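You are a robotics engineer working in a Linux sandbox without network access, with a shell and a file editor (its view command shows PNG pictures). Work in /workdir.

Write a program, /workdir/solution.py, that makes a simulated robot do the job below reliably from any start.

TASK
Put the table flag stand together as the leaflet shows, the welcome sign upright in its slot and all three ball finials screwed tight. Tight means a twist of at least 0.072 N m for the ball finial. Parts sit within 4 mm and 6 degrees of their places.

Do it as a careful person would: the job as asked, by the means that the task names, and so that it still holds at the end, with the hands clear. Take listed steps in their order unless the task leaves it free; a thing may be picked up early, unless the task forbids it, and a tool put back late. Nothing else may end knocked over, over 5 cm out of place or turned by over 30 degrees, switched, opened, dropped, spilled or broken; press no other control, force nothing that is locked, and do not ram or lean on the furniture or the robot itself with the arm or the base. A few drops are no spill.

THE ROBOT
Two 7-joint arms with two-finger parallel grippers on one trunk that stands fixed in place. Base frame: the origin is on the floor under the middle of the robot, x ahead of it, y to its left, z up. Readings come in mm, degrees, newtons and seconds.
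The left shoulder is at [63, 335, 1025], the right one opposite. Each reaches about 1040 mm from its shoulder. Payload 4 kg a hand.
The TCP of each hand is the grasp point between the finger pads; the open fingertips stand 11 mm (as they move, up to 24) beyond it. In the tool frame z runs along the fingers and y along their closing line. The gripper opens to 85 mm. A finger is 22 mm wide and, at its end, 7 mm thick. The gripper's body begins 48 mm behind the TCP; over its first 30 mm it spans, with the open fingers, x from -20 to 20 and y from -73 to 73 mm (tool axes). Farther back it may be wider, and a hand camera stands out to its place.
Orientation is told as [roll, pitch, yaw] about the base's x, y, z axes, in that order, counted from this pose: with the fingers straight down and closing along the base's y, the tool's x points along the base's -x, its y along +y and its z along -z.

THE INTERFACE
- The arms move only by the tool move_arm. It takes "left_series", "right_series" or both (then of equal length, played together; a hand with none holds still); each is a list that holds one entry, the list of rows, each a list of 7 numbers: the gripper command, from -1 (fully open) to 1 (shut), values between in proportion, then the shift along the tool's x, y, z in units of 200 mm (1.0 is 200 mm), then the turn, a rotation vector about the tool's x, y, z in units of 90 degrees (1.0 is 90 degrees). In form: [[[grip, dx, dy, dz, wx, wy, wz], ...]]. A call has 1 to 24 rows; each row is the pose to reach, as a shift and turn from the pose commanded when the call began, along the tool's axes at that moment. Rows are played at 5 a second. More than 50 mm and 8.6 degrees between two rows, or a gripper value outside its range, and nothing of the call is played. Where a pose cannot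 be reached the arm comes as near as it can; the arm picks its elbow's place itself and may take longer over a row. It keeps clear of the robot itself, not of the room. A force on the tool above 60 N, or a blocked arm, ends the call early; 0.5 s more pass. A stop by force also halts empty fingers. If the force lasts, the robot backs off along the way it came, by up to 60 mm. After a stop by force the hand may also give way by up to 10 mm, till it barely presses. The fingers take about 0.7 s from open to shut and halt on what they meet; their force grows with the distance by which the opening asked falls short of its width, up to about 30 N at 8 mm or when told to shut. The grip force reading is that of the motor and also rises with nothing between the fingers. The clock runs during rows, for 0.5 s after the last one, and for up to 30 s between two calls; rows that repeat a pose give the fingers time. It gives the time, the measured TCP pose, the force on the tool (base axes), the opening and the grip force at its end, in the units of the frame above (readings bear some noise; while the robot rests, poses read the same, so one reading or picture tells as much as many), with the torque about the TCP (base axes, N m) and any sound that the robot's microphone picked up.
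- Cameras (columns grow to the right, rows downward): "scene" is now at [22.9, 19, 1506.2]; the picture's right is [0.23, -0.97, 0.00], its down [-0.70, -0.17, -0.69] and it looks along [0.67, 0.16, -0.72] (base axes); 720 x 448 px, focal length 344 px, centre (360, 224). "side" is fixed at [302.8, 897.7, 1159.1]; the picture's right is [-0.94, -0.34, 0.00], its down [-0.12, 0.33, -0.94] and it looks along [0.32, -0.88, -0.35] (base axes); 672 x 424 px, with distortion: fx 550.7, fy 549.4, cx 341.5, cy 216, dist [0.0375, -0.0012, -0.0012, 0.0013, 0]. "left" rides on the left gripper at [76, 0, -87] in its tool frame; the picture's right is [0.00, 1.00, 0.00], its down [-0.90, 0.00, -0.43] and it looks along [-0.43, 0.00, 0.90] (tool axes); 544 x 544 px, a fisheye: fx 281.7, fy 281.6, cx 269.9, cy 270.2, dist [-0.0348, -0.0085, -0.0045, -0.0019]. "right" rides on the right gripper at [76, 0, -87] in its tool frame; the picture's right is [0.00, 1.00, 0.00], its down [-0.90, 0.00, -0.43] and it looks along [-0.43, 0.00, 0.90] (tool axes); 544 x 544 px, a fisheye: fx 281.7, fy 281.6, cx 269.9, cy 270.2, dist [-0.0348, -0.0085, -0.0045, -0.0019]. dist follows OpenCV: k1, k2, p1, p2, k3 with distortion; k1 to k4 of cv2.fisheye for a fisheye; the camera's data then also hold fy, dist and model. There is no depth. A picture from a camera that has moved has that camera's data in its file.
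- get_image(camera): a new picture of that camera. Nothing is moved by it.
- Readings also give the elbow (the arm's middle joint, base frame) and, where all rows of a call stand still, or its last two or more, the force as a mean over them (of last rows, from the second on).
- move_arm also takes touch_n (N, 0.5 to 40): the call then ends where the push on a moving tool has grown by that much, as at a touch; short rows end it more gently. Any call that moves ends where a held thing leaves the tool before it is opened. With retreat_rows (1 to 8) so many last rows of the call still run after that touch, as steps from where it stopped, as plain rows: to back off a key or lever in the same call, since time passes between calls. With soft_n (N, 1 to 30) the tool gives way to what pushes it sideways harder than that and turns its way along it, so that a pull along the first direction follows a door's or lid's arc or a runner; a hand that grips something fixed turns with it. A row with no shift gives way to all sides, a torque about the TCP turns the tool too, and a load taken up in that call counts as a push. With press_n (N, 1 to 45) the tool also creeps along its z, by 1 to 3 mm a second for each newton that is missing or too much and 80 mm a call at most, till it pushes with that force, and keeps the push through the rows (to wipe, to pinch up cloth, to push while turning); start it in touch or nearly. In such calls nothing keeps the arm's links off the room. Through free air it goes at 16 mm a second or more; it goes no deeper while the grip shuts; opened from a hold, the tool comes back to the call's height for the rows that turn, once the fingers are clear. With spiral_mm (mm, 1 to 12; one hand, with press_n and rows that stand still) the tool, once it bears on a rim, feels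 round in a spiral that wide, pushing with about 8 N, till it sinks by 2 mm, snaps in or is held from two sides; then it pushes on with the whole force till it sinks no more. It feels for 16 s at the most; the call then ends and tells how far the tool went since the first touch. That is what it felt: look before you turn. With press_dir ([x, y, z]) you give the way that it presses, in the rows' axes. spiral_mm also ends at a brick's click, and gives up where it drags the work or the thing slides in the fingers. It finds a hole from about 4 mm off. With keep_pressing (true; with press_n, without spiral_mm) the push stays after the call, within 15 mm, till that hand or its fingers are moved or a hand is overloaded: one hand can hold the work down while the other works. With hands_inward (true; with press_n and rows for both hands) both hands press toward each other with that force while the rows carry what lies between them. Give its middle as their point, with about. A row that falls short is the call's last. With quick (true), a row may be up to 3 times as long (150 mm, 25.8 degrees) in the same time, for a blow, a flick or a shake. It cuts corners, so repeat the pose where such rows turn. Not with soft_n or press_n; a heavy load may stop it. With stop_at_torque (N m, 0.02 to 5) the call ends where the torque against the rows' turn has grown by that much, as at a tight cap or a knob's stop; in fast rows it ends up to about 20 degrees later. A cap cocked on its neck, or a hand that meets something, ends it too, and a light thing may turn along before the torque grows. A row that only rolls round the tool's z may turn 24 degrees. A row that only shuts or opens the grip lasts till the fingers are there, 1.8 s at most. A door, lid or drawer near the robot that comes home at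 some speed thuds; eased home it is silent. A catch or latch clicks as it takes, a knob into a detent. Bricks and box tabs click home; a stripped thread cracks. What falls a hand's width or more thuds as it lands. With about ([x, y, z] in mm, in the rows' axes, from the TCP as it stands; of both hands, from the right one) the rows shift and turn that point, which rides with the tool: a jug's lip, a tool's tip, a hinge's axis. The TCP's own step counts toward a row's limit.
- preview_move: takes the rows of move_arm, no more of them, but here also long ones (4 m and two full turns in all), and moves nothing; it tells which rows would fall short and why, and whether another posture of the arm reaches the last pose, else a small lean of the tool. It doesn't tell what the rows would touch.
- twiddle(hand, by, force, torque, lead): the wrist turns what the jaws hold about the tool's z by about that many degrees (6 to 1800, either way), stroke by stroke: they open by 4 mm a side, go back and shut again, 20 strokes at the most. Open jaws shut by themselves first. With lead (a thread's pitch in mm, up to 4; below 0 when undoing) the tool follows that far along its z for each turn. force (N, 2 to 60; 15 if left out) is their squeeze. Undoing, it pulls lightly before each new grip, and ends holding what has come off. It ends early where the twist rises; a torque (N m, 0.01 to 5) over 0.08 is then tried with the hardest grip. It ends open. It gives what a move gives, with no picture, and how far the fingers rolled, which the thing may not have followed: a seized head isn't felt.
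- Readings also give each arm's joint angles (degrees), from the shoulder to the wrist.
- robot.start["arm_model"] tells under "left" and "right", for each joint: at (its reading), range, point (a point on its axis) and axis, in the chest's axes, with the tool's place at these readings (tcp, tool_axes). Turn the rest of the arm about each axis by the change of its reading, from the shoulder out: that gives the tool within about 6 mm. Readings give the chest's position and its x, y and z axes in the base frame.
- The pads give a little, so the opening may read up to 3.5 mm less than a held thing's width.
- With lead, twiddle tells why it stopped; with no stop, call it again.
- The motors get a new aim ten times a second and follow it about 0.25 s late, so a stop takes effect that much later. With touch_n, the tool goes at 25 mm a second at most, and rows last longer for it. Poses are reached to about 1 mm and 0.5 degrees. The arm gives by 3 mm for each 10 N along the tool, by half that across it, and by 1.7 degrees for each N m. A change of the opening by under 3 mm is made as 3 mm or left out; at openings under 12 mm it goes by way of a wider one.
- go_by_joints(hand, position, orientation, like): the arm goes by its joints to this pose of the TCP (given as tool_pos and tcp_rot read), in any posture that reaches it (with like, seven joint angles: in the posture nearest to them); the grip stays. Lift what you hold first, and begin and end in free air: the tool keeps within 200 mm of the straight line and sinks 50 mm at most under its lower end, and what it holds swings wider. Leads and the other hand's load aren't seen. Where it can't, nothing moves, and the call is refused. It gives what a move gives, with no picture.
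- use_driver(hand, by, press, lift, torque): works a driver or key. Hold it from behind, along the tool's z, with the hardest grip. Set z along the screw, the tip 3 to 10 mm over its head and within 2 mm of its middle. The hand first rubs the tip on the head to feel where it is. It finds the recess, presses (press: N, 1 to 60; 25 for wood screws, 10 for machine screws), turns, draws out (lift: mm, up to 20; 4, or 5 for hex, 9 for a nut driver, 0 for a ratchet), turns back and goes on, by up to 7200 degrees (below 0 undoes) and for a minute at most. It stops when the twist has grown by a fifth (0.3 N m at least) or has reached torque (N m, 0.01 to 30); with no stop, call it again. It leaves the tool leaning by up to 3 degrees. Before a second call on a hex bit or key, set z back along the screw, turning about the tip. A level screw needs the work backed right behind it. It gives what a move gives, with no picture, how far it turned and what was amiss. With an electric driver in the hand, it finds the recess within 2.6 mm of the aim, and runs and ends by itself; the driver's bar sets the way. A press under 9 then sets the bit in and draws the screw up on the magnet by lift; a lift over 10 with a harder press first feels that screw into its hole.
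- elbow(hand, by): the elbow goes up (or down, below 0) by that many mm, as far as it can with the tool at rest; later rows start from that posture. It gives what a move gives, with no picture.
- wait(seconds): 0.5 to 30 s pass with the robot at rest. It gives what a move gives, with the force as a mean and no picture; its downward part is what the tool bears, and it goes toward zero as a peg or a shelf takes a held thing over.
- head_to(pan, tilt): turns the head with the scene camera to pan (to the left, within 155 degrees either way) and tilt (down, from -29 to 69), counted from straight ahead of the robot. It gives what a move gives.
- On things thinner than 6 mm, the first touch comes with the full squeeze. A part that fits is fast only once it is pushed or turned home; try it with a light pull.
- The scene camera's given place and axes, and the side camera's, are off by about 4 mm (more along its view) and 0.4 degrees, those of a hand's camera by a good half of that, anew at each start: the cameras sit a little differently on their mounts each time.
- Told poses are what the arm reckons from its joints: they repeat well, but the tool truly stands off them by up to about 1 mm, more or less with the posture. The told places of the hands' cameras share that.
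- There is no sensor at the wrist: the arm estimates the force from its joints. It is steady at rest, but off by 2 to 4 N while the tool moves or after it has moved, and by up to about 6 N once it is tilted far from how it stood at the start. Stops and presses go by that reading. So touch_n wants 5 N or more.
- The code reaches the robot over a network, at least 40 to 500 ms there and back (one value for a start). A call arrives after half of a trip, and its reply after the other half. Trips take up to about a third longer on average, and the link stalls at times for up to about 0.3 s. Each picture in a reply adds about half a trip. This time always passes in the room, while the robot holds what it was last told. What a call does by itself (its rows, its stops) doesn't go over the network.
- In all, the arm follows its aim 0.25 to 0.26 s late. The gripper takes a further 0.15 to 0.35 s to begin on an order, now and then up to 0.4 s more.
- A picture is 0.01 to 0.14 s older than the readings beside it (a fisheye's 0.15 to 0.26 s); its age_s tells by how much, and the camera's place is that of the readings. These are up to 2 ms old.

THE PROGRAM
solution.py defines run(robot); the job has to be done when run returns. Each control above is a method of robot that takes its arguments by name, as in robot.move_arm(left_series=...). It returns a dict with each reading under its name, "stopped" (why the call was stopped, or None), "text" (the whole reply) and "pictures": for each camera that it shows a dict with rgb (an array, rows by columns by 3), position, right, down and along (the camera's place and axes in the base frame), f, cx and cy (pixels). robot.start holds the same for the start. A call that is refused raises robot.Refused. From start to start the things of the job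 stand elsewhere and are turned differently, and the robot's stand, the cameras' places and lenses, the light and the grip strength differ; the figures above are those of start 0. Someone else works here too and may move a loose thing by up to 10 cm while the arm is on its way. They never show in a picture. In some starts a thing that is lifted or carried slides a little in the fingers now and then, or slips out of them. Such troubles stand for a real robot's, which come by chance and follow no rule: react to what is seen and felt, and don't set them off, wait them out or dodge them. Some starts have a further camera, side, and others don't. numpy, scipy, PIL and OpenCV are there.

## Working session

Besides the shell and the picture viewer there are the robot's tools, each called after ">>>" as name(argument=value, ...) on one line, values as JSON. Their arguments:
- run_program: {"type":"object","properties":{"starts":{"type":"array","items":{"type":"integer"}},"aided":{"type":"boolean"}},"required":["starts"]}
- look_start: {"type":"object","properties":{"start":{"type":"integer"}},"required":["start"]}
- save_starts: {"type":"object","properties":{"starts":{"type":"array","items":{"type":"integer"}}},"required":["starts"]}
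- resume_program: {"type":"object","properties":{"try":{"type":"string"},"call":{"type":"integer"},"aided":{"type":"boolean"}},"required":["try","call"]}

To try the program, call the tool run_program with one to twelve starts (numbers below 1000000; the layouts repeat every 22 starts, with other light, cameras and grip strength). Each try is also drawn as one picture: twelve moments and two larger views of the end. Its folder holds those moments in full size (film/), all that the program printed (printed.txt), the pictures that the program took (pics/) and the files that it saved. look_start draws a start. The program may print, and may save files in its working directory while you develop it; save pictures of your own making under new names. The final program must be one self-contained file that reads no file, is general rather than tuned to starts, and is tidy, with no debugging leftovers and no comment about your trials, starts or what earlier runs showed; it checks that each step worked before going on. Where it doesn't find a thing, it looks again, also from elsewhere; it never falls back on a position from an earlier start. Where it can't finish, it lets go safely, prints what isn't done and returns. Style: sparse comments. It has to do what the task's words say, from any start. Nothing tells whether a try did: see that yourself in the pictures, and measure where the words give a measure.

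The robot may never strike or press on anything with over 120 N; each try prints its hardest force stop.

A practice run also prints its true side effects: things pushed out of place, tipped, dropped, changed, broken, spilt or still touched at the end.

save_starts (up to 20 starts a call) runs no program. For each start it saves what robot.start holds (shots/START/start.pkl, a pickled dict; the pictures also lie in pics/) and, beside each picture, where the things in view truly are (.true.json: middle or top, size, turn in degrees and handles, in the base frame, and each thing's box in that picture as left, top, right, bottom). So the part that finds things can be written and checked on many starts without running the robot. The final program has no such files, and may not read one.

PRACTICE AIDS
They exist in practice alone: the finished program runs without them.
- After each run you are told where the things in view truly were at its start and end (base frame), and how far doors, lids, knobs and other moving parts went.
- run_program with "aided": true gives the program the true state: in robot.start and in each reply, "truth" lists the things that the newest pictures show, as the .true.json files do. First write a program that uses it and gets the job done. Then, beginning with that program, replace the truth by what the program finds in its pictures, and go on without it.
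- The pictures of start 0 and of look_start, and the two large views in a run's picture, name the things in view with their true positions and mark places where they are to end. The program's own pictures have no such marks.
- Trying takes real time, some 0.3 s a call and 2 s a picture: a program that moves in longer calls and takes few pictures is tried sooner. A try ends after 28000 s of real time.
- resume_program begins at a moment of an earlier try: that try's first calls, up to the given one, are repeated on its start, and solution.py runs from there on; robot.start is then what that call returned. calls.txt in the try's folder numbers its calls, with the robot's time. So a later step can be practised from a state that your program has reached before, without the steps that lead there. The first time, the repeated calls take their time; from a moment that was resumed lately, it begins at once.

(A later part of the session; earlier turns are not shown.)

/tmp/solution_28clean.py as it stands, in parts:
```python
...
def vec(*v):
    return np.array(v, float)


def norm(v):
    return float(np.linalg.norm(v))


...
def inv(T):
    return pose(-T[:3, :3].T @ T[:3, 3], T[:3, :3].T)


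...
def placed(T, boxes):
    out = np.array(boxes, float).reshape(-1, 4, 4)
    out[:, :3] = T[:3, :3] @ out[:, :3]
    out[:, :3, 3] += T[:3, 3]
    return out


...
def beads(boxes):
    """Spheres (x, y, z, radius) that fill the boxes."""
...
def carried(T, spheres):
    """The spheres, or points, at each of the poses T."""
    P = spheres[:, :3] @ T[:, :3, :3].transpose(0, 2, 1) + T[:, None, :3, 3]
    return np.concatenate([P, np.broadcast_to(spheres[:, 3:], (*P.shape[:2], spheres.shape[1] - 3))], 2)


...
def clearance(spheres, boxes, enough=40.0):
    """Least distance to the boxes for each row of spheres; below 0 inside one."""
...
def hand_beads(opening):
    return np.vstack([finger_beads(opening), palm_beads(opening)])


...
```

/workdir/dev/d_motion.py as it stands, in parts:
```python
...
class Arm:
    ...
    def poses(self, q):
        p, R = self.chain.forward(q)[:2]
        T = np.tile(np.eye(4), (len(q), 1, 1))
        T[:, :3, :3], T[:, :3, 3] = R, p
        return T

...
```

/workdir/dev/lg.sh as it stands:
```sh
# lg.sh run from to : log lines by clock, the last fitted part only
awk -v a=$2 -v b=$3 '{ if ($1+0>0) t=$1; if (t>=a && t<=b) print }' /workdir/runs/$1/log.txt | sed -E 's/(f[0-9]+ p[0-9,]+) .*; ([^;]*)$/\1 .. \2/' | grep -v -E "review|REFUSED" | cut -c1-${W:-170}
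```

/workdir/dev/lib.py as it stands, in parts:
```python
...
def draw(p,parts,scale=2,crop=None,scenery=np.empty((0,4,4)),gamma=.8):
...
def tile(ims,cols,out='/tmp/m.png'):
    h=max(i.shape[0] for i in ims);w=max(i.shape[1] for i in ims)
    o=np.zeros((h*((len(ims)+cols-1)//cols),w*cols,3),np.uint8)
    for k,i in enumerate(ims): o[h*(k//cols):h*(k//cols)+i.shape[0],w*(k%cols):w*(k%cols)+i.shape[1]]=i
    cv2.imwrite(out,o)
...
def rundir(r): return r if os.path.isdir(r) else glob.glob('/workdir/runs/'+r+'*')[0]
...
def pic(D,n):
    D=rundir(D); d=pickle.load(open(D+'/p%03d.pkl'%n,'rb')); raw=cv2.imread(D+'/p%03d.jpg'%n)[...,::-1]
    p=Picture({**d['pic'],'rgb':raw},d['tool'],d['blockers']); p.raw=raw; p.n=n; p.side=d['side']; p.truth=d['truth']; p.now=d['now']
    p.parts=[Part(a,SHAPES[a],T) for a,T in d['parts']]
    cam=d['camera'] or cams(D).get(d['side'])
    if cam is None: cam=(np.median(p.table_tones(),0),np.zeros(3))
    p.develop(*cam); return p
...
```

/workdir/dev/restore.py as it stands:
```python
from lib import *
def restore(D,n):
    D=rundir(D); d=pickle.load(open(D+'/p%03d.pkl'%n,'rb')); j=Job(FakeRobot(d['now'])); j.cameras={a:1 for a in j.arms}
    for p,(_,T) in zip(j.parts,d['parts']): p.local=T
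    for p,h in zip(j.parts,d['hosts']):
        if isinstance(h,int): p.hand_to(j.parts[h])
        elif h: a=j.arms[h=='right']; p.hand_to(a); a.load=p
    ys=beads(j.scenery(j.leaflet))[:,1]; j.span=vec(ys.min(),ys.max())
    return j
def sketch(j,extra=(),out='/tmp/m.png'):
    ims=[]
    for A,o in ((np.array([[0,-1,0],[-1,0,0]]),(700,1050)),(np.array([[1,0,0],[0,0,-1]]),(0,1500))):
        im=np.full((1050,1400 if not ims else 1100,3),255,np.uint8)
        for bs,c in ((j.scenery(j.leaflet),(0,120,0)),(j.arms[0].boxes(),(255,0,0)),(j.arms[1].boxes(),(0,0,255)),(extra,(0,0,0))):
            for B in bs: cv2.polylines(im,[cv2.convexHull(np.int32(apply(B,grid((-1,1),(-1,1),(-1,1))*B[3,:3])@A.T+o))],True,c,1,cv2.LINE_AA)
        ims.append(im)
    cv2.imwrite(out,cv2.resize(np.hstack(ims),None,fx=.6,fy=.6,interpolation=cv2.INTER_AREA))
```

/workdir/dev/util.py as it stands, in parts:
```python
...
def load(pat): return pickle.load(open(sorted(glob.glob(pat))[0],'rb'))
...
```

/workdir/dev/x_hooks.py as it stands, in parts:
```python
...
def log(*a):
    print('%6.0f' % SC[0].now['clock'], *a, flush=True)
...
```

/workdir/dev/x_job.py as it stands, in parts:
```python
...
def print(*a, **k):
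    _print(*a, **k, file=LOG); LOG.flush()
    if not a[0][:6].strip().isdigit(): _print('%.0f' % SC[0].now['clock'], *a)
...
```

```bash
cd /workdir; grep -h -A3 -E "offset" runs/035_start*/log.txt runs/031_start*/log.txt | grep -B1 -A0 xxxx; python - <<'E'
import glob,re
for f in sorted(glob.glob('/workdir/runs/03[15]_start*/log.txt')+glob.glob('/workdir/runs/028_start*/log.txt')):
    L=open(f).read().split('\n'); cur=None; out=[]
    for l in L:
        if 'STEP' in l:
            if cur and out: print(f.split('/')[3][:11],' '.join(out))
            cur='put a finial on' in l; out=[]
        elif cur:
            if ' offset ' in l: out.append(l.split('offset')[1].strip())
            elif 'thud' in l: out.append('THUD')
            elif 'Could not' in l: out.append('FAIL:'+l.split(': ')[1][:30])
            elif 'spiral' in l or 'felt' in l: out.append('spiral')
E
```

```text
028_start21 FAIL:the ball finial isn't where it
028_start21 [ 0.5 -0.1  2.4] [ 0.8 -0.5  0.2]
028_start21 [ 0.1 -1.3  1. ] [ 0.3 -0.8  0.2]
028_start21 [ 0.5 -0.7  0.2] [ 0.5 -0.4  0.6]
028_start45 [ 0.9 -0.1  0.7] [0.9 0.  0.8]
028_start45 [ 0.6 -0.1  1.4] [ 0.6 -0.2  0.4]
028_start45 [0.6 0.1 1.6] [0.5 0.  0.5]
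028_start46 [0.9 0.  0.7] [ 0.9 -0.1  0.2]
028_start46 [ 0.5 -0.   1.3] [ 0.5 -0.1  0.5]
028_start46 [ 0.3 -0.1  1.7] [ 0.1 -0.6  0.3]
028_start47 [ 1.1 -0.4  0.5] [ 0.6 -0.3  0.6]
028_start47 [ 0.6 -0.2  0.3] [ 0.5 -0.1  0.5]
028_start47 [ 0.9 -0.   0.9] [ 0.4 -0.3  0.6]
028_start48 [ 1.7 -0.7  2.9] [ 0.3 -0.3  0.5]
028_start48 [ 0.6 -0.3  0.8] [ 0.5 -0.3  0.3]
028_start48 [ 0.5 -0.1  0.4] [ 0.2 -0.2  0.2]
028_start49 [ 1.1 -1.2  0.5] [ 0.8 -0.2  0.4]
028_start49 [0.4 2.5 0.9] [0.4 2.7 1.2] [ 1.4 -0.2  1. ] [ 0.9 -0.2  0.4]
028_start49 [0.6 2.6 0.7] [0.4 2.5 1.6] [1.  0.1 0.4]
028_start50 [0.5 0.3 3.2] [0.8 0.  0.6]
028_start50 [1.  2.6 1.9] [ 1.5 -0.2  1.6] [1. 0. 1.]
028_start50 [ 0.7 -0.   2.7] [ 0.8 -0.2  0.1]
028_start51 [ 1.2 -0.3  0.5] [ 0.8 -0.3  0.3]
028_start51 [ 1.1 -0.2  1.3] [ 0.7 -0.   0.9]
028_start51 [0.1 0.2 3.1] [ 0.5 -0.1  0.1]
028_start52 [ 1.1 -0.4  0.9] [ 0.6 -0.8  0.4]
028_start52 [1.2 2.9 0.4] [1.3 3.  0.5] [1.3 0.1 0.6] [ 0.7 -0.1  0.6]
028_start52 FAIL:stopped (left hand)
028_start52 [ 1.1 -0.1  0.3] [ 0.8 -0.3  0.4]
028_start53 [ 0.3 -0.3  1.2] [ 0.4 -0.1  0.4]
028_start53 [0.6 0.2 0.7] [0.4 0.3 0.4]
028_start53 [ 0.9 -1.   0.8] [ 0.2 -0.2  0.4]
028_start56 [ 0.7 -0.5  0.4] [ 0.6 -0.3  0.4]
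028_start56 [0.4 0.1 1.4] [ 0.2 -0.8  0.3]
028_start56 FAIL:the ball finial isn't to be fo
028_start56 FAIL:the ball finial isn't to be fo
028_start56 FAIL:the ball finial isn't to be fo
028_start56 FAIL:the ball finial isn't to be fo
028_start56 FAIL:the ball finial isn't to be fo
031_start54 [ 0.2 -0.1  1.7] [ 0.6 -0.1  0.6]
031_start54 [0.2 0.3 1.5] [0.4 0.1 0.5]
031_start54 [ 1.2 -0.4  3.4] [ 0.6 -0.9  0.4]
031_start55 [ 1.  -0.6  1.6] [ 0.8 -0.3  0.6]
031_start55 [1.4 0.2 3.4] [ 1.2 -0.1  0.1]
031_start55 [1.4 0.3 1. ] [ 0.8 -0.2  0.8]
031_start57 [ 0.8 -0.5  0.3] [ 0.5 -0.3  0.3]
031_start57 [ 0.6 -0.6  2. ] [0.5 0.1 0.1]
031_start57 [ 1.1 -0.   0.4] [0.4 0.3 0.3]
031_start58 [ 0.5 -0.6  0.8] [ 0.2 -0.5  0.4]
031_start58 [ 0.5 -0.4  0.8] [0.4 0.  0.2]
031_start58 [1.1 0.7 1.5] [ 0.2 -0.6  0.2]
031_start60 [ 0.7 -0.4  1.3] [ 0.6 -0.4  0.9]
031_start60 [ 1.3 -0.5  1.6] [ 0.7 -0.2  0.2]
031_start60 [ 1.  -0.5  0.3] [ 0.7 -0.3  0.4]
031_start61 [ 0.5 -0.1  1.2] [ 0.7 -0.5  0.4]
031_start61 [ 0.3 -0.1  1.7] [0.3 0.  0.8]
031_start61 [0.9 0.2 2. ] [1.  0.1 0.4]
031_start62 [ 0.7 -0.2  1.1] [ 0.9 -0.2  0.4]
031_start62 [ 0.9 -0.4  0.4] [ 0.4 -0.   0.4]
031_start62 [0.4 0.3 2.1] [ 0.1 -0.1  0.1]
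031_start63 [ 0.8 -1.   2.4] [ 0.1 -1.1  0.3]
031_start63 [0.3 0.2 0.5] [0.2 0.  0.2]
031_start63 [ 0.8 -1.   0.8] [ 0.5 -0.7  0.4]
031_start64 [1.  0.1 2.4] [ 0.7 -0.4  0.6]
031_start64 [0.8 3.7 1.8] [1.4 3.7 1.4] [4.8 2.8 3.2] [3.9 3.7 4.4] FAIL:the ball finial doesn't go in
031_start64 [ 0.3 -0.3  1. ] [ 0.2 -0.4  0.4]
031_start64 [0.4 2.6 1.2] [0.5 2.9 2.5] [0.1 3.  1.9] [0.3 3.4 2.3] [0.6 3.5 2.3] [0.2 3.6 1.4] [1.3 1.6 1.3] [1.7 1.4 3. ] [ 0.8 -0.5  0.5]
031_start66 [0.6 0.1 1.1] [ 1.1 -0.2  0.7]
031_start66 [ 0.7 -0.1  0.9] [ 0.3 -0.1  0.4]
031_start66 [0.1 0.2 3.7] [ 1.  -0.1  0.8]
031_start73 [0.8 0.2 1. ] [ 0.9 -0.2  1. ]
031_start73 [ 0.9 -0.1  0.7] [ 0.6 -0.2  0.3]
031_start73 [2.9 0.2 5.2] [ 0.8 -0.1  0.6]
035_start74 FAIL:the ball finial isn't where it
035_start74 [ 1.  -0.3  1.6] [ 0.8 -0.2  0.6]
035_start74 [ 0.1 -0.1  1.5] [ 0.4 -0.   0.3]
035_start74 [0.2 0.1 1.3] [ 0.4 -0.1  0.4]
035_start75 [0.6 0.4 0.6] [ 0.6 -0.   0.5]
035_start75 [0.6 0.7 2.6] [0.6 0.  0.5]
035_start75 FAIL:stopped in row 6 (left hand)
035_start75 [0.5 0.3 3.3] [ 0.4 -0.1  1.1]
035_start76 [ 1.  -0.1  2.9] [ 0.7 -0.1  0.1]
035_start76 [ 0.5 -0.8  1.3] [ 0.4 -0.9  0.5]
035_start76 [0.9 0.1 2.5] [0.4 0.  0.3]
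035_start77 [0.5 0.1 2.4] [ 1.2 -0.1  0.3]
035_start77 [1.1 0.5 2.3] [0.7 0.2 0.5]
035_start77 [ 1.6 -0.3  5.4] [ 1.  -0.2  0.5]
035_start78 [1.8 2.7 1. ] [1.9 2.6 0.4] THUD [ 0.1 -0.2  0.1] FAIL:the ball finial isn't seen in 
035_start78 [ 0.6 -0.1  0.4] [ 0.5 -0.2  0.5]
035_start78 [ 0.8 -0.4  0.5] [0.7 0.  0.4]
035_start78 FAIL:there is no grasp for the ball
035_start78 FAIL:there is no grasp for the ball
035_start78 FAIL:there is no grasp for the ball
035_start78 FAIL:there is no grasp for the ball
035_start78 FAIL:there is no grasp for the ball
035_start78 FAIL:there is no grasp for the ball
035_start79 [ 0.8 -0.7  1.8] [ 0.7 -0.3  0.5]
035_start79 [0.2 0.1 0.9] [ 0.5 -0.   0.6]
035_start79 [ 0.6 -0.2  1. ] [ 0.4 -0.   0.4]
035_start80 [ 0.7 -0.2  0.6] [ 0.8 -0.4  0.2]
035_start80 [ 1.3 -0.4  0.8] [ 0.4 -0.1  0.4]
035_start80 [ 0.4 -0.1  1.5] [ 0.6 -0.2  0.2]
035_start81 [0.6 0.1 0.2] [ 0.6 -0.   0.5]
035_start81 [ 1.  -0.7  3.6] [ 0.7 -0.6  0.8]
035_start81 [ 1.6 -0.8  1.4] [ 0.9 -0.4  0.5]
035_start82 [ 0.7 -1.2  1.9] [ 0.3 -0.1  0.5]
035_start82 FAIL:stopped in row 6 (left hand)
035_start82 [ 1.8 -1.1  1.9] [ 0.3 -0.5  0.5]
035_start82 FAIL:the ball finial can't be place
035_start82 FAIL:the ball finial has moved
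035_start82 [ 4.6 -1.5  7.9] [ 0.  -0.4  0. ] FAIL:the ball finial isn't seen in 
035_start82 FAIL:there is no grasp for the ball
035_start83 [1.6 0.1 0.3] [ 0.9 -0.3  0.8]
035_start83 [0.5 2.8 1.1] [0.5 2.9 1.5] [0.4 2.8 0.5] [0.5 2.8 0.9] [1.3 0.1 0.7] [ 1.  -0.1  0.3]
035_start83 [ 0.8 -0.1  1.9] [ 0.6 -0.6  0.4]
035_start84 [ 0.8 -0.7  1.2] [ 0.6 -0.4  0.9]
035_start84 [ 1.6 -0.1  1.1] [ 0.8 -0.   0.2]
035_start84 [ 0.4 -1.2  2.3] [ 0.2 -0.5  0.2]
035_start85 [0.5 0.5 2. ] [ 0.2 -0.   0.1]
035_start85 [0.3 3.7 1.1] [1.9 1.4 3. ] [ 0.4 -0.2  0. ]
035_start85 [0.3 0.1 2. ] [ 0.5 -0.3  0.5]
```

```bash
cd /workdir/dev; export OMP_NUM_THREADS=1; cat lib.py; S=520 C=2 python - <<'E'
from lib import *
ims=[]
for D,ns in (('035_start82',(293,294)),('035_start78',(203,204))):
    for n in ns:
        p=pic(D,n); im=draw(p,[x for x in p.parts if x.local is not None and x.name!='leaflet'],1); ims.append(im)
tile(ims,2)
E
```

```text
import sys,glob,pickle,time,os
for f in ('a_core','b_boxes','b_shapes','c_vision','d_motion','e_scene','f_handling','g_job'):
    exec(compile(open(f'/workdir/dev/{f}.py').read(),f'/workdir/dev/{f}.py','exec'))
np.set_printoptions(precision=2,suppress=True,linewidth=170)
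START=pickle.load(open('/workdir/shots/0/start.pkl','rb'))
class FakeRobot:
    class Refused(Exception): pass
    def __init__(s,now): s.start=dict(now); s.start.setdefault('arm_model',START['arm_model'])
def load_pic(f):
    d=pickle.load(open(f,'rb')); rig=Rig(FakeRobot(d['now'])); a=rig.arms[d['side']=='right']
    p=Picture(d['pic'],a.T,np.concatenate([a.boxes(),a.other.boxes()])); p.side=d['side']; p.name=f; p.opening=a.opening; p.truth=d['truth']; p.raw=d['pic']['rgb']
    return p
NOTHING=np.empty((0,4,4))
def load_run(D,pat='survey',offsets=None):
    if offsets is None and os.path.exists(D+'/offs.pkl'): offsets=pickle.load(open(D+'/offs.pkl','rb'))
    ps=[load_pic(f) for f in sorted(glob.glob(D+f'/snap*{pat}*.pkl'))]
    sv=ps if pat=='survey' else [p for p in ps if 'survey' in p.name] or load_run(D)
    for s in HANDS:
        wood=np.median(np.vstack([p.table_tones() for p in sv if p.side==s]),0)
        for p in ps:
            if p.side==s: p.wood=wood; p.develop(wood,np.zeros(3) if offsets is None else offsets[s])
    return ps
RUNS=['/workdir/runs/019_start0']+sorted(glob.glob('/workdir/runs/020_*'))
def draw(p,parts,scale=2,crop=None,scenery=np.empty((0,4,4)),gamma=.8):
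    im=cv2.resize(np.uint8(255*(p.raw[...,::-1]/255.)**gamma),None,fx=scale,fy=scale,interpolation=cv2.INTER_CUBIC)
    for part in parts:
        r=edges(p,part,np.concatenate([scenery,p.blockers]+[o.boxes for o in parts if o is not part]),2)
        for uv,s,o in zip(p.project(r[:,:3]),r[:,7],r[:,6]):
            cv2.circle(im,tuple(np.int32(((uv+.5)*scale-.5)*16)),12,(0,255,0) if s>.5 and abs(o)<1 else (255,0,255),-1,cv2.LINE_AA,4)
    if crop:
        c,h=crop; uv=np.int32(np.clip(p.project(c),h,544-h)*scale); h=int(h*scale); im=im[uv[1]-h:uv[1]+h,uv[0]-h:uv[0]+h]
    return im
def tile(ims,cols,out='/tmp/m.png'):
    h=max(i.shape[0] for i in ims);w=max(i.shape[1] for i in ims)
    o=np.zeros((h*((len(ims)+cols-1)//cols),w*cols,3),np.uint8)
    for k,i in enumerate(ims): o[h*(k//cols):h*(k//cols)+i.shape[0],w*(k%cols):w*(k%cols)+i.shape[1]]=i
    cv2.imwrite(out,o)
SHAPES={'leaflet':LEAFLET,'base':BASE,'welcome sign':SIGN,'tall mast':TALL_MAST,'short mast':SHORT_MAST,'pink flag':PINK_FLAG,'red flag':RED_FLAG,'white flag':WHITE_FLAG,'ball finial':FINIAL,'sign holder':SIGN_HOLDER,'mast holder':MAST_HOLDER,'flag holder':FLAG_HOLDER}
def rundir(r): return r if os.path.isdir(r) else glob.glob('/workdir/runs/'+r+'*')[0]
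def cams(D):
    c={}
    for f in sorted(glob.glob(D+'/p0[0-3]*.pkl')):
        d=pickle.load(open(f,'rb'))
        if d['camera'] is not None: c[d['side']]=d['camera']
    return c
def pic(D,n):
    D=rundir(D); d=pickle.load(open(D+'/p%03d.pkl'%n,'rb')); raw=cv2.imread(D+'/p%03d.jpg'%n)[...,::-1]
    p=Picture({**d['pic'],'rgb':raw},d['tool'],d['blockers']); p.raw=raw; p.n=n; p.side=d['side']; p.truth=d['truth']; p.now=d['now']
    p.parts=[Part(a,SHAPES[a],T) for a,T in d['parts']]
    cam=d['camera'] or cams(D).get(d['side'])
    if cam is None: cam=(np.median(p.table_tones(),0),np.zeros(3))
    p.develop(*cam); return p
def load_fit(D,n):
    D=rundir(D); f=pickle.load(open(D+'/f%03d.pkl'%n,'rb')); f['pictures']=[pic(D,k) for k in f['pics']]
    f['parts']=[Part(a,SHAPES[a],T) for a,T in zip(f['names'],f['after'])]
    for p,h in zip(f['parts'],f.get('hosts',[])):
        if h is not None: p.hand_to(f['parts'][h])
    return f
def settle(parts,ps,scenery):
    src=open('/workdir/dev/c_vision.py').read(); src=src[src.index('def fit('):src.index('def resting')].replace('def fit(','def _f(').replace('        picture.eye = eye\n','        pass\n')
    exec(src,globals()); _f(parts,[(q.T,np.zeros(6)) for q in parts],ps,scenery,(7,5,3,2,2))
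```

View /tmp/m.png

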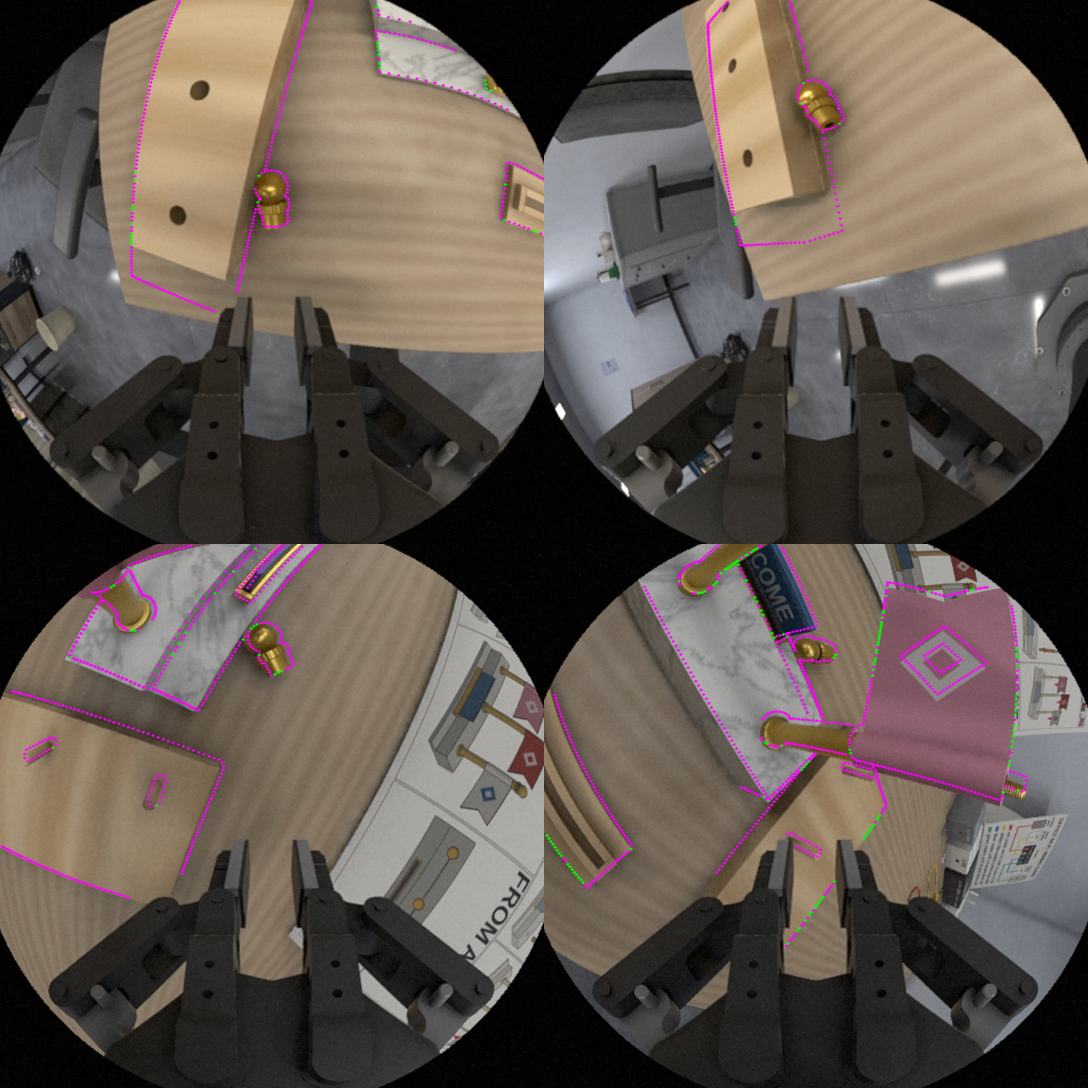

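```bash
cd /workdir/dev; export OMP_NUM_THREADS=1; python - <<'E'
from lib import *
import glob
for D in sorted(glob.glob('/workdir/runs/035_*')):
    last={}
    for f in sorted(glob.glob(D+'/p[0-9]*.pkl')):
        d=pickle.load(open(f,'rb'))
        for t in d['truth']:
            if t['name'] in ('mast holder','sign holder','flag holder','flag stand base','leaflet'):
                c=vec(*t['centre'])
                if t['name'] in last and norm(c-last[t['name']][0])>4: print(D[-7:],f[-8:],'clock %.0f'%d['now']['clock'],t['name'],last[t['name']],'->',c,t['yaw'])
                last[t['name']]=(c,t['yaw'],f[-8:-4])
E
W=200 sh lg.sh 035_start74 960 1100; echo; W=200 sh lg.sh 035_start83 150 260; echo;  W=200 sh lg.sh 035_start77 100 240; echo; W=200 sh lg.sh 035_start79 160 290
```

```text
start76 p074.pkl clock 629 flag stand base (array([738., 129., 755.]), 90.0, 'p073') -> [718. 107. 755.] 102.0
start77 p015.pkl clock 121 flag stand base (array([749.,  96., 755.]), -85.0, 'p014') -> [699. 148. 755.] -84.0
start82 p055.pkl clock 511 mast holder (array([632., 244., 754.]), -104.0, 'p054') -> [656. 240. 754.] -104.0
   960  fit_load f42 p101,102 .. red fl 46/55 54/66 d[-0.4  0.4 -1. ] err [ 1.5 -0.5 -0.5] yaw -56/-56 tilt 0/0
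   960  offset [ 0.4 -0.2  0.2]
   969  offset [0.5 0.2 1. ]
   969  confirm f43 p103,104 .. red fl 60/83 94/119 d[-0.6  0.  -1. ] err [ 1.1 -0.  -0.9] yaw -56/-56 tilt 1/1
   969 STEP ['put a finial on'] cpu 60
   998 examine ball finial True p106 [727.3 333.  749.7] err [-0.7  2.   0.7] yaw 71/72 tilt 86/88
   998 pick ball finial left w18 slew 0 lean 26 [724.5 321.2 768.2]
  1013 presence ball finial 0.00 [107]
Could not put a finial on: the ball finial isn't where it was
  1029 examine base True p109 [753.1  44.8 754.3] err [ 0.1  1.8 -0.7] yaw -101/-101 tilt 0/0
  1029 presence ball finial 0.00 [108, 109]
  1084 examine ball finial True p113 [665.7 309.8 749.4] err [-1.3 -0.2  0.4] yaw 23/-65 tilt 89/88
  1084  inspect f44 p108,109 .. welcom 34/57 24/32 d[-0.4 -1.3 -0.7] err [-0.5  0.3 -0.7] yaw -101/-100 tilt 0/0
  1084  inspect f45 p108,109 .. red fl 76/114 121/153 d[-0.5  0.3 -1.1] err [-0.4  0.2 -1. ] yaw -56/-56 tilt 1/1
  1084  inspect f46 p108,109 .. pink f 87/125 36/51 d[-0.1 -0.2 -0.6] err [-0.1 -0.4 -0.4] yaw -58/-57 tilt 1/1
  1084  inspect f47 p108,109 .. white  55/82 37/58 d[-0.6 -0.9 -1.3] err [-0.7  0.5 -1.1] yaw -41/-41 tilt 1/1
  1084 STEP ['put a finial on'] cpu 79
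  1097 examine ball finial True p115 [665.5 309.8 749.4] err [-1.5 -0.2  0.4] yaw 22/-65 tilt 87/88
  1097 pick ball finial left w18 slew 0 lean 13 [657.5 305.5 767.8]

   157 examine base True p18 [721.2 113.1 754.4] err [ 1.2  0.1 -0.6] yaw -85/-85 tilt 0/0
   157 STEP ['bring the pink flag forward'] cpu 14
   157 STEP ['bring the red flag forward'] cpu 15
   157 STEP ['bring the white flag forward'] cpu 15
   157 STEP ['bring the ball finial forward'] cpu 17
   179 examine ball finial True p20 [810.6  30.8 747.7] err [ 0.6  0.8 -1.3] yaw -153/-153 tilt 88/88
   179 set_aside ball finial
   179 pick ball finial right w18 slew 0 lean 32 [809.6  29.9 767.2]
   197 presence ball finial 0.00 [21]
Could not bring the ball finial forward: the ball finial isn't where it was
   218 examine base True p23 [721.5 114.  754.7] err [ 1.5  1.  -0.3] yaw -85/-85 tilt 0/0
   218 presence ball finial 0.00 [22, 23]

   113 examine base True p14 [748.7  97.5 754.9] err [-0.3  1.5 -0.1] yaw -85/-85 tilt 0/0
   113 STEP ['bring the pink flag forward'] cpu 11
   113 STEP ['bring the red flag forward'] cpu 12
   113 STEP ['bring the white flag forward'] cpu 13
   113 STEP ['bring the ball finial forward'] cpu 14
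   130 examine ball finial True p16 [772.5 257.1 748.8] err [-0.5  1.1 -0.2] yaw -7/-7 tilt 93/88
   130 presence base 0.26 [15, 16]
   130 set_aside ball finial
   130 pick ball finial left w18 slew 0 lean 33 [759.1 259.2 767.3]
   147  close_in left open 17.1 off [0.5 0.5 0.3] F [-1.3, -1.1, 2.3] | f1 p17 ball f 29/42 d[ 0.7  0.4 -0. ] err [ 0.2  1.5 -0.2] yaw -7/-7 tilt 93/88
   150  fit_load f2 p18 ball f 29/42 d[ 0.2  0.5 -0.3] err [-0.   1.5 -0.1] tilt 90/88
Could not bring the ball finial forward: the ball finial can't be placed as it is held
   188 examine base True p22 [699.3 148.5 755.6] err [0.3 0.5 0.6] yaw -84/-84 tilt 0/0
   188 STEP ['bring the ball finial forward'] cpu 19
   195  carry True lean 10
   201 STEP ['bring the ball finial forward'] cpu 20
   201 STEP ['bring the ball finial forward'] cpu 21
   201 STEP ['put the sign in its slot'] cpu 21
   218 examine welcome sign True p24 [613.6  58.2 766.9] err [-0.4  1.2  0.9] yaw -106/-106 tilt 1/0
   218 pick welcome sign left w4 slew 0 lean 15 [612.   53.7 796.2]
   234  close_in left open 3.8 off [-0.5  0.6  0.5] F [1.1, -1.1, 2.9] | f3 p25 welcom 36/44 d[ 0.6 -0.1  0. ] err [0.2 1.1 0.9] yaw -106/-106 tilt 1/0
   237  fit_load f4 p26 welcom 50/79 d[0.2 0.9 0.2] err [1.4 1.9 1. ] yaw -107/-107 tilt 2/1

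   164 examine base True p20 [737.1  29.6 754.7] err [-0.9 -0.4 -0.3] yaw 107/107 tilt 0/0
   164 STEP ['bring the pink flag forward'] cpu 14
   164 STEP ['bring the red flag forward'] cpu 15
   164 STEP ['bring the white flag forward'] cpu 17
   164 STEP ['bring the ball finial forward'] cpu 18
   164 STEP ['bring the ball finial forward'] cpu 19
   164 STEP ['bring the ball finial forward'] cpu 20
   190 examine ball finial True p22 [ 668.8 -132.8  747.8] err [-1.2 -0.8 -1.2] yaw 15/15 tilt 89/88
   190 set_aside ball finial
   190 pick ball finial left w18 slew -30 lean 44 [ 654.2 -129.6  767.3]
   214  close_in left open 17.3 off [0.4 0.4 0.4] F [-0.6, 0.5, 1.4] | f1 p23 ball f 23/39 d[1.5 0.6 0. ] err [ 0.3 -0.3 -1.2] yaw 16/15 tilt 89/88
   217  fit_load f2 p24 ball f 20/35 d[ 3.2  1.  -2. ] err [ 0.3 -0.2 -2.6] tilt 85/87
Could not bring the ball finial forward: the ball finial can't be placed as it is held
   238 examine base True p26 [736.9  29.4 754.6] err [-1.1 -0.6 -0.4] yaw 107/107 tilt 0/0
   238 STEP ['bring the ball finial forward'] cpu 24
   253  carry True lean 10
   259 STEP ['put the sign in its slot'] cpu 27
   271 examine welcome sign True p28 [589.6  34.8 766.5] err [-1.4  1.8  0.5] yaw -77/-77 tilt 1/0
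   271 pick welcome sign left w4 slew 0 lean 31 [587.8  44.1 794. ]
   287 presence welcome sign 0.44 [29]
```

```bash
cd /workdir/dev; export OMP_NUM_THREADS=1; W=220 sh lg.sh 035_start82 440 640; python - <<'E'
from lib import *
D=rundir('035_start82')
for n in range(50,60):
    d=pickle.load(open(D+'/p%03d.pkl'%n,'rb'))
    print(n,d['side'],'%.0f'%d['now']['clock'],[(t['name'][:7],t['centre']) for t in d['truth'] if 'mast' in t['name']])
E
grep -n -i -E "side effect|moved|someone" ../runs/035_start82/*.txt | head; ls ../runs/035_start82 | grep -v -E "^[pf][0-9]"
```

```text
   440  fit_load f6 p42,43,44 .. welcom 50/83 88/119 68/119 d[ 0.2  1.2 -2.5] err [-0.6  1.6 -0.8] yaw -90/-89 tilt 3/2
   442  carry False lean 15
   444  fit_load f7 p45,46 .. welcom 45/64 70/118 d[-0.1  0.1 -0. ] err [-1.1  1.4 -1. ] yaw -89/-89 tilt 0/0
   449  fit_load f8 p47,48 .. welcom 28/58 43/58 d[-0.2 -0.1 -0.3] err [-1.1  1.9 -1.5] yaw -90/-90 tilt 0/0
   449  offset [ 0.1 -0.5  0.4]
   456  offset [ 0.4 -0.3  0.2]
   456  confirm f9 p49,50 .. welcom 65/79 57/72 d[ 0.1 -0.7 -1. ] err [-1.  1. -1.] yaw -90/-90 tilt 0/0
   456 STEP ['set a mast', 'set a mast', 'set a mast'] cpu 36
   480 examine short mast True p52 [564.1 261.6 816. ] err [ 0.1  0.6 -0. ] yaw 37/-14 tilt 0/0
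   480 pick short mast right w12 slew 0 lean 45 [554.2 260.3 815.4]
   503  close_in right open 12.0 off [ 0.5 -0.7 -0. ] F [-1.3, 0.7, 1.4] | f10 p53 short  78/115 d[-2.7 -0.1 -0.3] err [-2.6  0.5 -0.3] yaw 40/-14 tilt 0/0
   506  fit_load f11 p54 short  62/111 d[ 1.1  0.1 -0.6] err [-1.4  0.8 -0.4] tilt 1/1
   510  carry True lean 46
   522  fit_load f12 p55,56,57 .. short  71/110 71/110 76/110 d[ 0.8  1.4 -0.8] err [ 0.2  1.9 -1.1] tilt 1/1
   527  fit_load f13 p58,59 .. short  42/80 54/74 d[ 0.7 -0.8 -0.3] err [ 0.   1.8 -1.6] tilt 0/0
   527  offset [ 0.3 -0.4  0. ]
   534  offset [ 0.4 -1.1  0.2]
   534  confirm f14 p60,61 .. short  75/106 84/108 d[ 0.4 -0.4 -1.8] err [ 0.1  1.5 -2.3] tilt 0/0
   534 STEP ['set a mast', 'set a mast'] cpu 40
   578 examine short mast True p65 [656.5 238.9 815.2] err [ 0.5 -0.1 -0.8] yaw -29/-2 tilt 0/0
   578 presence tall mast 0.26 [64, 65]
   578 pick short mast left w12 slew 0 lean 45 [647.8 243.6 814.7]
   598  close_in left open 12.0 off [ 0.2 -0.4  0.2] F [-0.4, -0.5, -2.9] | f15 p66 short  71/112 d[ 0.2 -0.5  0. ] err [ 0.7 -0.7 -0.8] yaw -29/-2 tilt 0/0
   601  fit_load f16 p67 short  74/110 d[ 9.5 -4.8 -1.8] err [10.2 -5.3 -2.5] tilt 4/0
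   612  carry True lean 49
   620  fit_load f17 p68,69 .. short  78/114 6/117 d[-0.8 -0.1 -0.2] err [ 9.1 -5.3 -2.5] tilt 2/4
   621  carry False lean 47
   623  fit_load f18 p70,71 .. short  56/113 61/90 d[-7.1  3.4  2.3] err [ 2.1 -1.6  0. ] tilt 2/2
   625  carry False lean 45
   627  fit_load f19 p72,73 .. short  66/113 60/87 d[-0.6  0.1  0.5] err [ 1.1 -1.8  0.7] tilt 0/0
   633  fit_load f20 p74,75 .. short  53/86 43/59 d[-0.1  0.2  0.2] err [ 1.4 -1.3  0.3] tilt 0/0
   633  offset [ 0.4 -0.   0.3]
   640  offset [ 0.2 -0.7  0.3]
   640  confirm f21 p76,77 .. short  88/110 80/110 d[ 0.2  0.4 -0.2] err [ 0.9 -1.2 -0.7] tilt 0/0
   640 STEP ['set a mast'] cpu 46
50 left 456 [('short m', [564.0, 261.0, 816.0]), ('tall ma', [700.0, 227.0, 833.0]), ('short m', [632.0, 244.0, 816.0]), ('mast ho', [632.0, 244.0, 754.0])]
51 left 475 [('short m', [564.0, 261.0, 816.0]), ('tall ma', [700.0, 227.0, 833.0]), ('short m', [632.0, 244.0, 816.0]), ('mast ho', [632.0, 244.0, 754.0])]
52 left 480 [('short m', [564.0, 261.0, 816.0]), ('tall ma', [700.0, 227.0, 833.0]), ('short m', [632.0, 244.0, 816.0]), ('mast ho', [632.0, 244.0, 754.0])]
53 right 498 [('short m', [564.0, 261.0, 816.0]), ('tall ma', [700.0, 227.0, 833.0]), ('short m', [632.0, 244.0, 816.0]), ('mast ho', [632.0, 244.0, 754.0])]
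54 right 506 [('short m', [564.0, 261.0, 860.0]), ('tall ma', [700.0, 227.0, 833.0]), ('short m', [632.0, 244.0, 816.0]), ('mast ho', [632.0, 244.0, 754.0])]
55 right 511 [('short m', [721.0, 122.0, 846.0]), ('tall ma', [724.0, 224.0, 833.0]), ('short m', [656.0, 239.0, 816.0]), ('mast ho', [656.0, 240.0, 754.0])]
56 left 519 [('short m', [722.0, 122.0, 846.0]), ('tall ma', [724.0, 224.0, 833.0]), ('short m', [656.0, 239.0, 816.0]), ('mast ho', [656.0, 240.0, 754.0])]
57 left 522 [('short m', [722.0, 122.0, 846.0]), ('tall ma', [724.0, 224.0, 833.0]), ('short m', [656.0, 239.0, 816.0]), ('mast ho', [656.0, 240.0, 754.0])]
58 right 526 [('short m', [721.0, 121.0, 818.0]), ('tall ma', [724.0, 224.0, 833.0]), ('short m', [656.0, 239.0, 816.0]), ('mast ho', [656.0, 240.0, 754.0])]
59 left 527 [('short m', [721.0, 121.0, 818.0]), ('tall ma', [724.0, 224.0, 833.0]), ('short m', [656.0, 239.0, 816.0]), ('mast ho', [656.0, 240.0, 754.0])]
../runs/035_start82/log.txt:17:   184 REFUSED go_by_joints it found no way there; nothing moved [ 825.2 -194.1 1063.9] [ 15.5  60.1 -36.4  54.8 -46.4   0.   64.5] from [ 11.3  59.  -37.   56.9  47.9  48.3 144.7]
../runs/035_start82/log.txt:18:   192 REFUSED go_by_joints it found no way there; nothing moved [ 815.4 -123.4  982. ] [ 11.2  61.3 -46.9  67.  -64.1 -25.3  18.7] from [ 15.6  60.  -36.1  55.  -43.5  -0.1  61.5]
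../runs/035_start82/log.txt:61:   606 REFUSED go_by_joints it found no way there; nothing moved [620.3 -17.  927.6] [  15.8   37.   -28.2  107.2  -60.7  -24.2 -117.4] from [   0.2   40.7  -28.4  107.7 -103.1   -8.6  -60.8]
../runs/035_start82/log.txt:106:   947 REFUSED go_by_joints it found no way there; nothing moved [ 700.6  119.  1098.4] [  14.6   44.7    0.4   31.9   -8.2   89.9 -149.1] from [ 35.4  77.3  -3.7   5.8   7.9 112.7 -25.9]
../runs/035_start82/log.txt:236:  1632 REFUSED go_by_joints it found no way there; nothing moved [702.1  27.1 944.6] [   0.8  106.4  -76.6   96.1   34.1  -92.7 -100.6] from [  7.6  69.8 -76.  108.  -41.4 -96.6 -90.7]
../runs/035_start82/log.txt:237:  1635 REFUSED go_by_joints it found no way there; nothing moved [702.1  27.1 944.6] [   0.8  106.4  -76.6   96.1   34.1  -92.7 -100.6] from [  4.1  88.6 -77.  101.9  -3.3 -95.4 -95. ]
../runs/035_start82/log.txt:346:Could not put a finial on: the ball finial has moved
../runs/035_start82/printed.txt:4:2243 Could not put a finial on: the ball finial has moved
calls.txt
film
film.png
log.txt
pics
printed.txt
solution.py
```

```bash
cd /workdir/dev; export OMP_NUM_THREADS=1; head -3 ../runs/035_start82/calls.txt | cut -c1-300; awk '{for(i=1;i<=4;i++) if ($i+0>502 && $i+0<513 && i>1) {print; break}}' ../runs/035_start82/calls.txt | cut -c1-330 | head -20; cat ../runs/035_start82/printed.txt | tail -22 | cut -c1-400
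```

```text
1 6.7 s go_by_joints
2 14.8 s go_by_joints
3 15.9 s wait
249 502.2 s move_arm
250 503.4 s move_arm
251 505.1 s move_arm
252 506.2 s wait
253 506.3 s get_image
254 509.5 s go_by_joints
255 510.6 s wait
256 510.6 s get_image
246 Could not put the sign in its slot: stopped in row 6 (right hand): the held thing left the tool; the commanded pose is now the measured one
1542 Could not put a finial on: stopped in row 6 (left hand): the held thing left the tool; the commanded pose is now the measured one
2159 Could not put a finial on: the ball finial can't be placed as it is held
2243 Could not put a finial on: the ball finial has moved
2344 Could not put a finial on: the ball finial isn't seen in its place
2486 Could not screw a finial tight: the ball finial isn't where it was
2636 Could not put a finial on: there is no grasp for the ball finial
2653 stopped early
2653 cpu 211 pictures 296
```

```bash
cd /workdir/dev; export OMP_NUM_THREADS=1; python - <<'E'
from restore import *
j=restore('035_start82',54); D=rundir('035_start82')
a=j.arms[1]; q0=a.q; q1=vec(*pickle.load(open(D+'/p055.pkl','rb'))['now']['right_joint angles'])
print(q0,q1,a.load.name)
load=placed(inv(a.T),a.load.boxes)
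for q in np.linspace(q0,q1,13):
    T=a.poses(q[None])
    print(T[0,:3,3],[ '%.0f/%.0f'%(clearance(carried(T,hand_beads(12)),p.boxes,80)[0],clearance(carried(T,beads(load)),p.boxes,80)[0]) for p in (*j.masts,j.holders[1],j.base,j.sign) if p is not a.load])
print([ (p.name,p.middle) for p in j.masts])
for n in (54,55):
  p=pic(D,n); print(p.now['right_wrist_force'])
tile([draw(pic(D,n),[],1) for n in (54,55)],2)
E
```

```text
[ 40.9  71.1 -59.2  63.9 105.   74.9  81.7] [ 15.   62.  -43.   78.1 102.1  31.3  99.9] short mast
[552.65 258.88 860.07] ['80/80', '47/51', '66/24', '80/80', '80/80']
[570.1  252.85 859.41] ['80/80', '29/33', '66/24', '80/80', '80/80']
[586.89 245.69 858.64] ['78/80', '14/15', '65/23', '80/80', '80/80']
[602.98 237.41 857.75] ['61/69', '1/2', '64/22', '80/80', '80/80']
[618.35 228.05 856.73] ['46/53', '-5/-3', '63/21', '80/80', '80/80']
[632.93 217.61 855.59] ['35/39', '2/8', '62/20', '80/80', '80/80']
[646.71 206.14 854.32] ['25/30', '6/25', '61/19', '80/69', '80/80']
[659.64 193.66 852.95] ['18/25', '12/42', '59/17', '71/52', '80/80']
[671.68 180.22 851.49] ['18/28', '24/60', '58/18', '61/36', '80/80']
[682.81 165.86 849.97] ['27/38', '37/77', '58/24', '56/21', '80/80']
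[693.   150.63 848.41] ['43/52', '52/80', '60/33', '54/12', '74/69']
[702.22 134.59 846.85] ['60/69', '70/80', '65/45', '52/10', '66/58']
[710.44 117.79 845.33] ['77/80', '80/80', '74/59', '51/8', '63/48']
[('tall mast', array([699.88, 227.21, 833.06])), ('short mast', array([561.54, 261.71, 860.27])), ('short mast', array([631.53, 243.88, 814.69]))]
[0.0, 0.4, -0.6]
[0.1, 0.2, 0.1]
```

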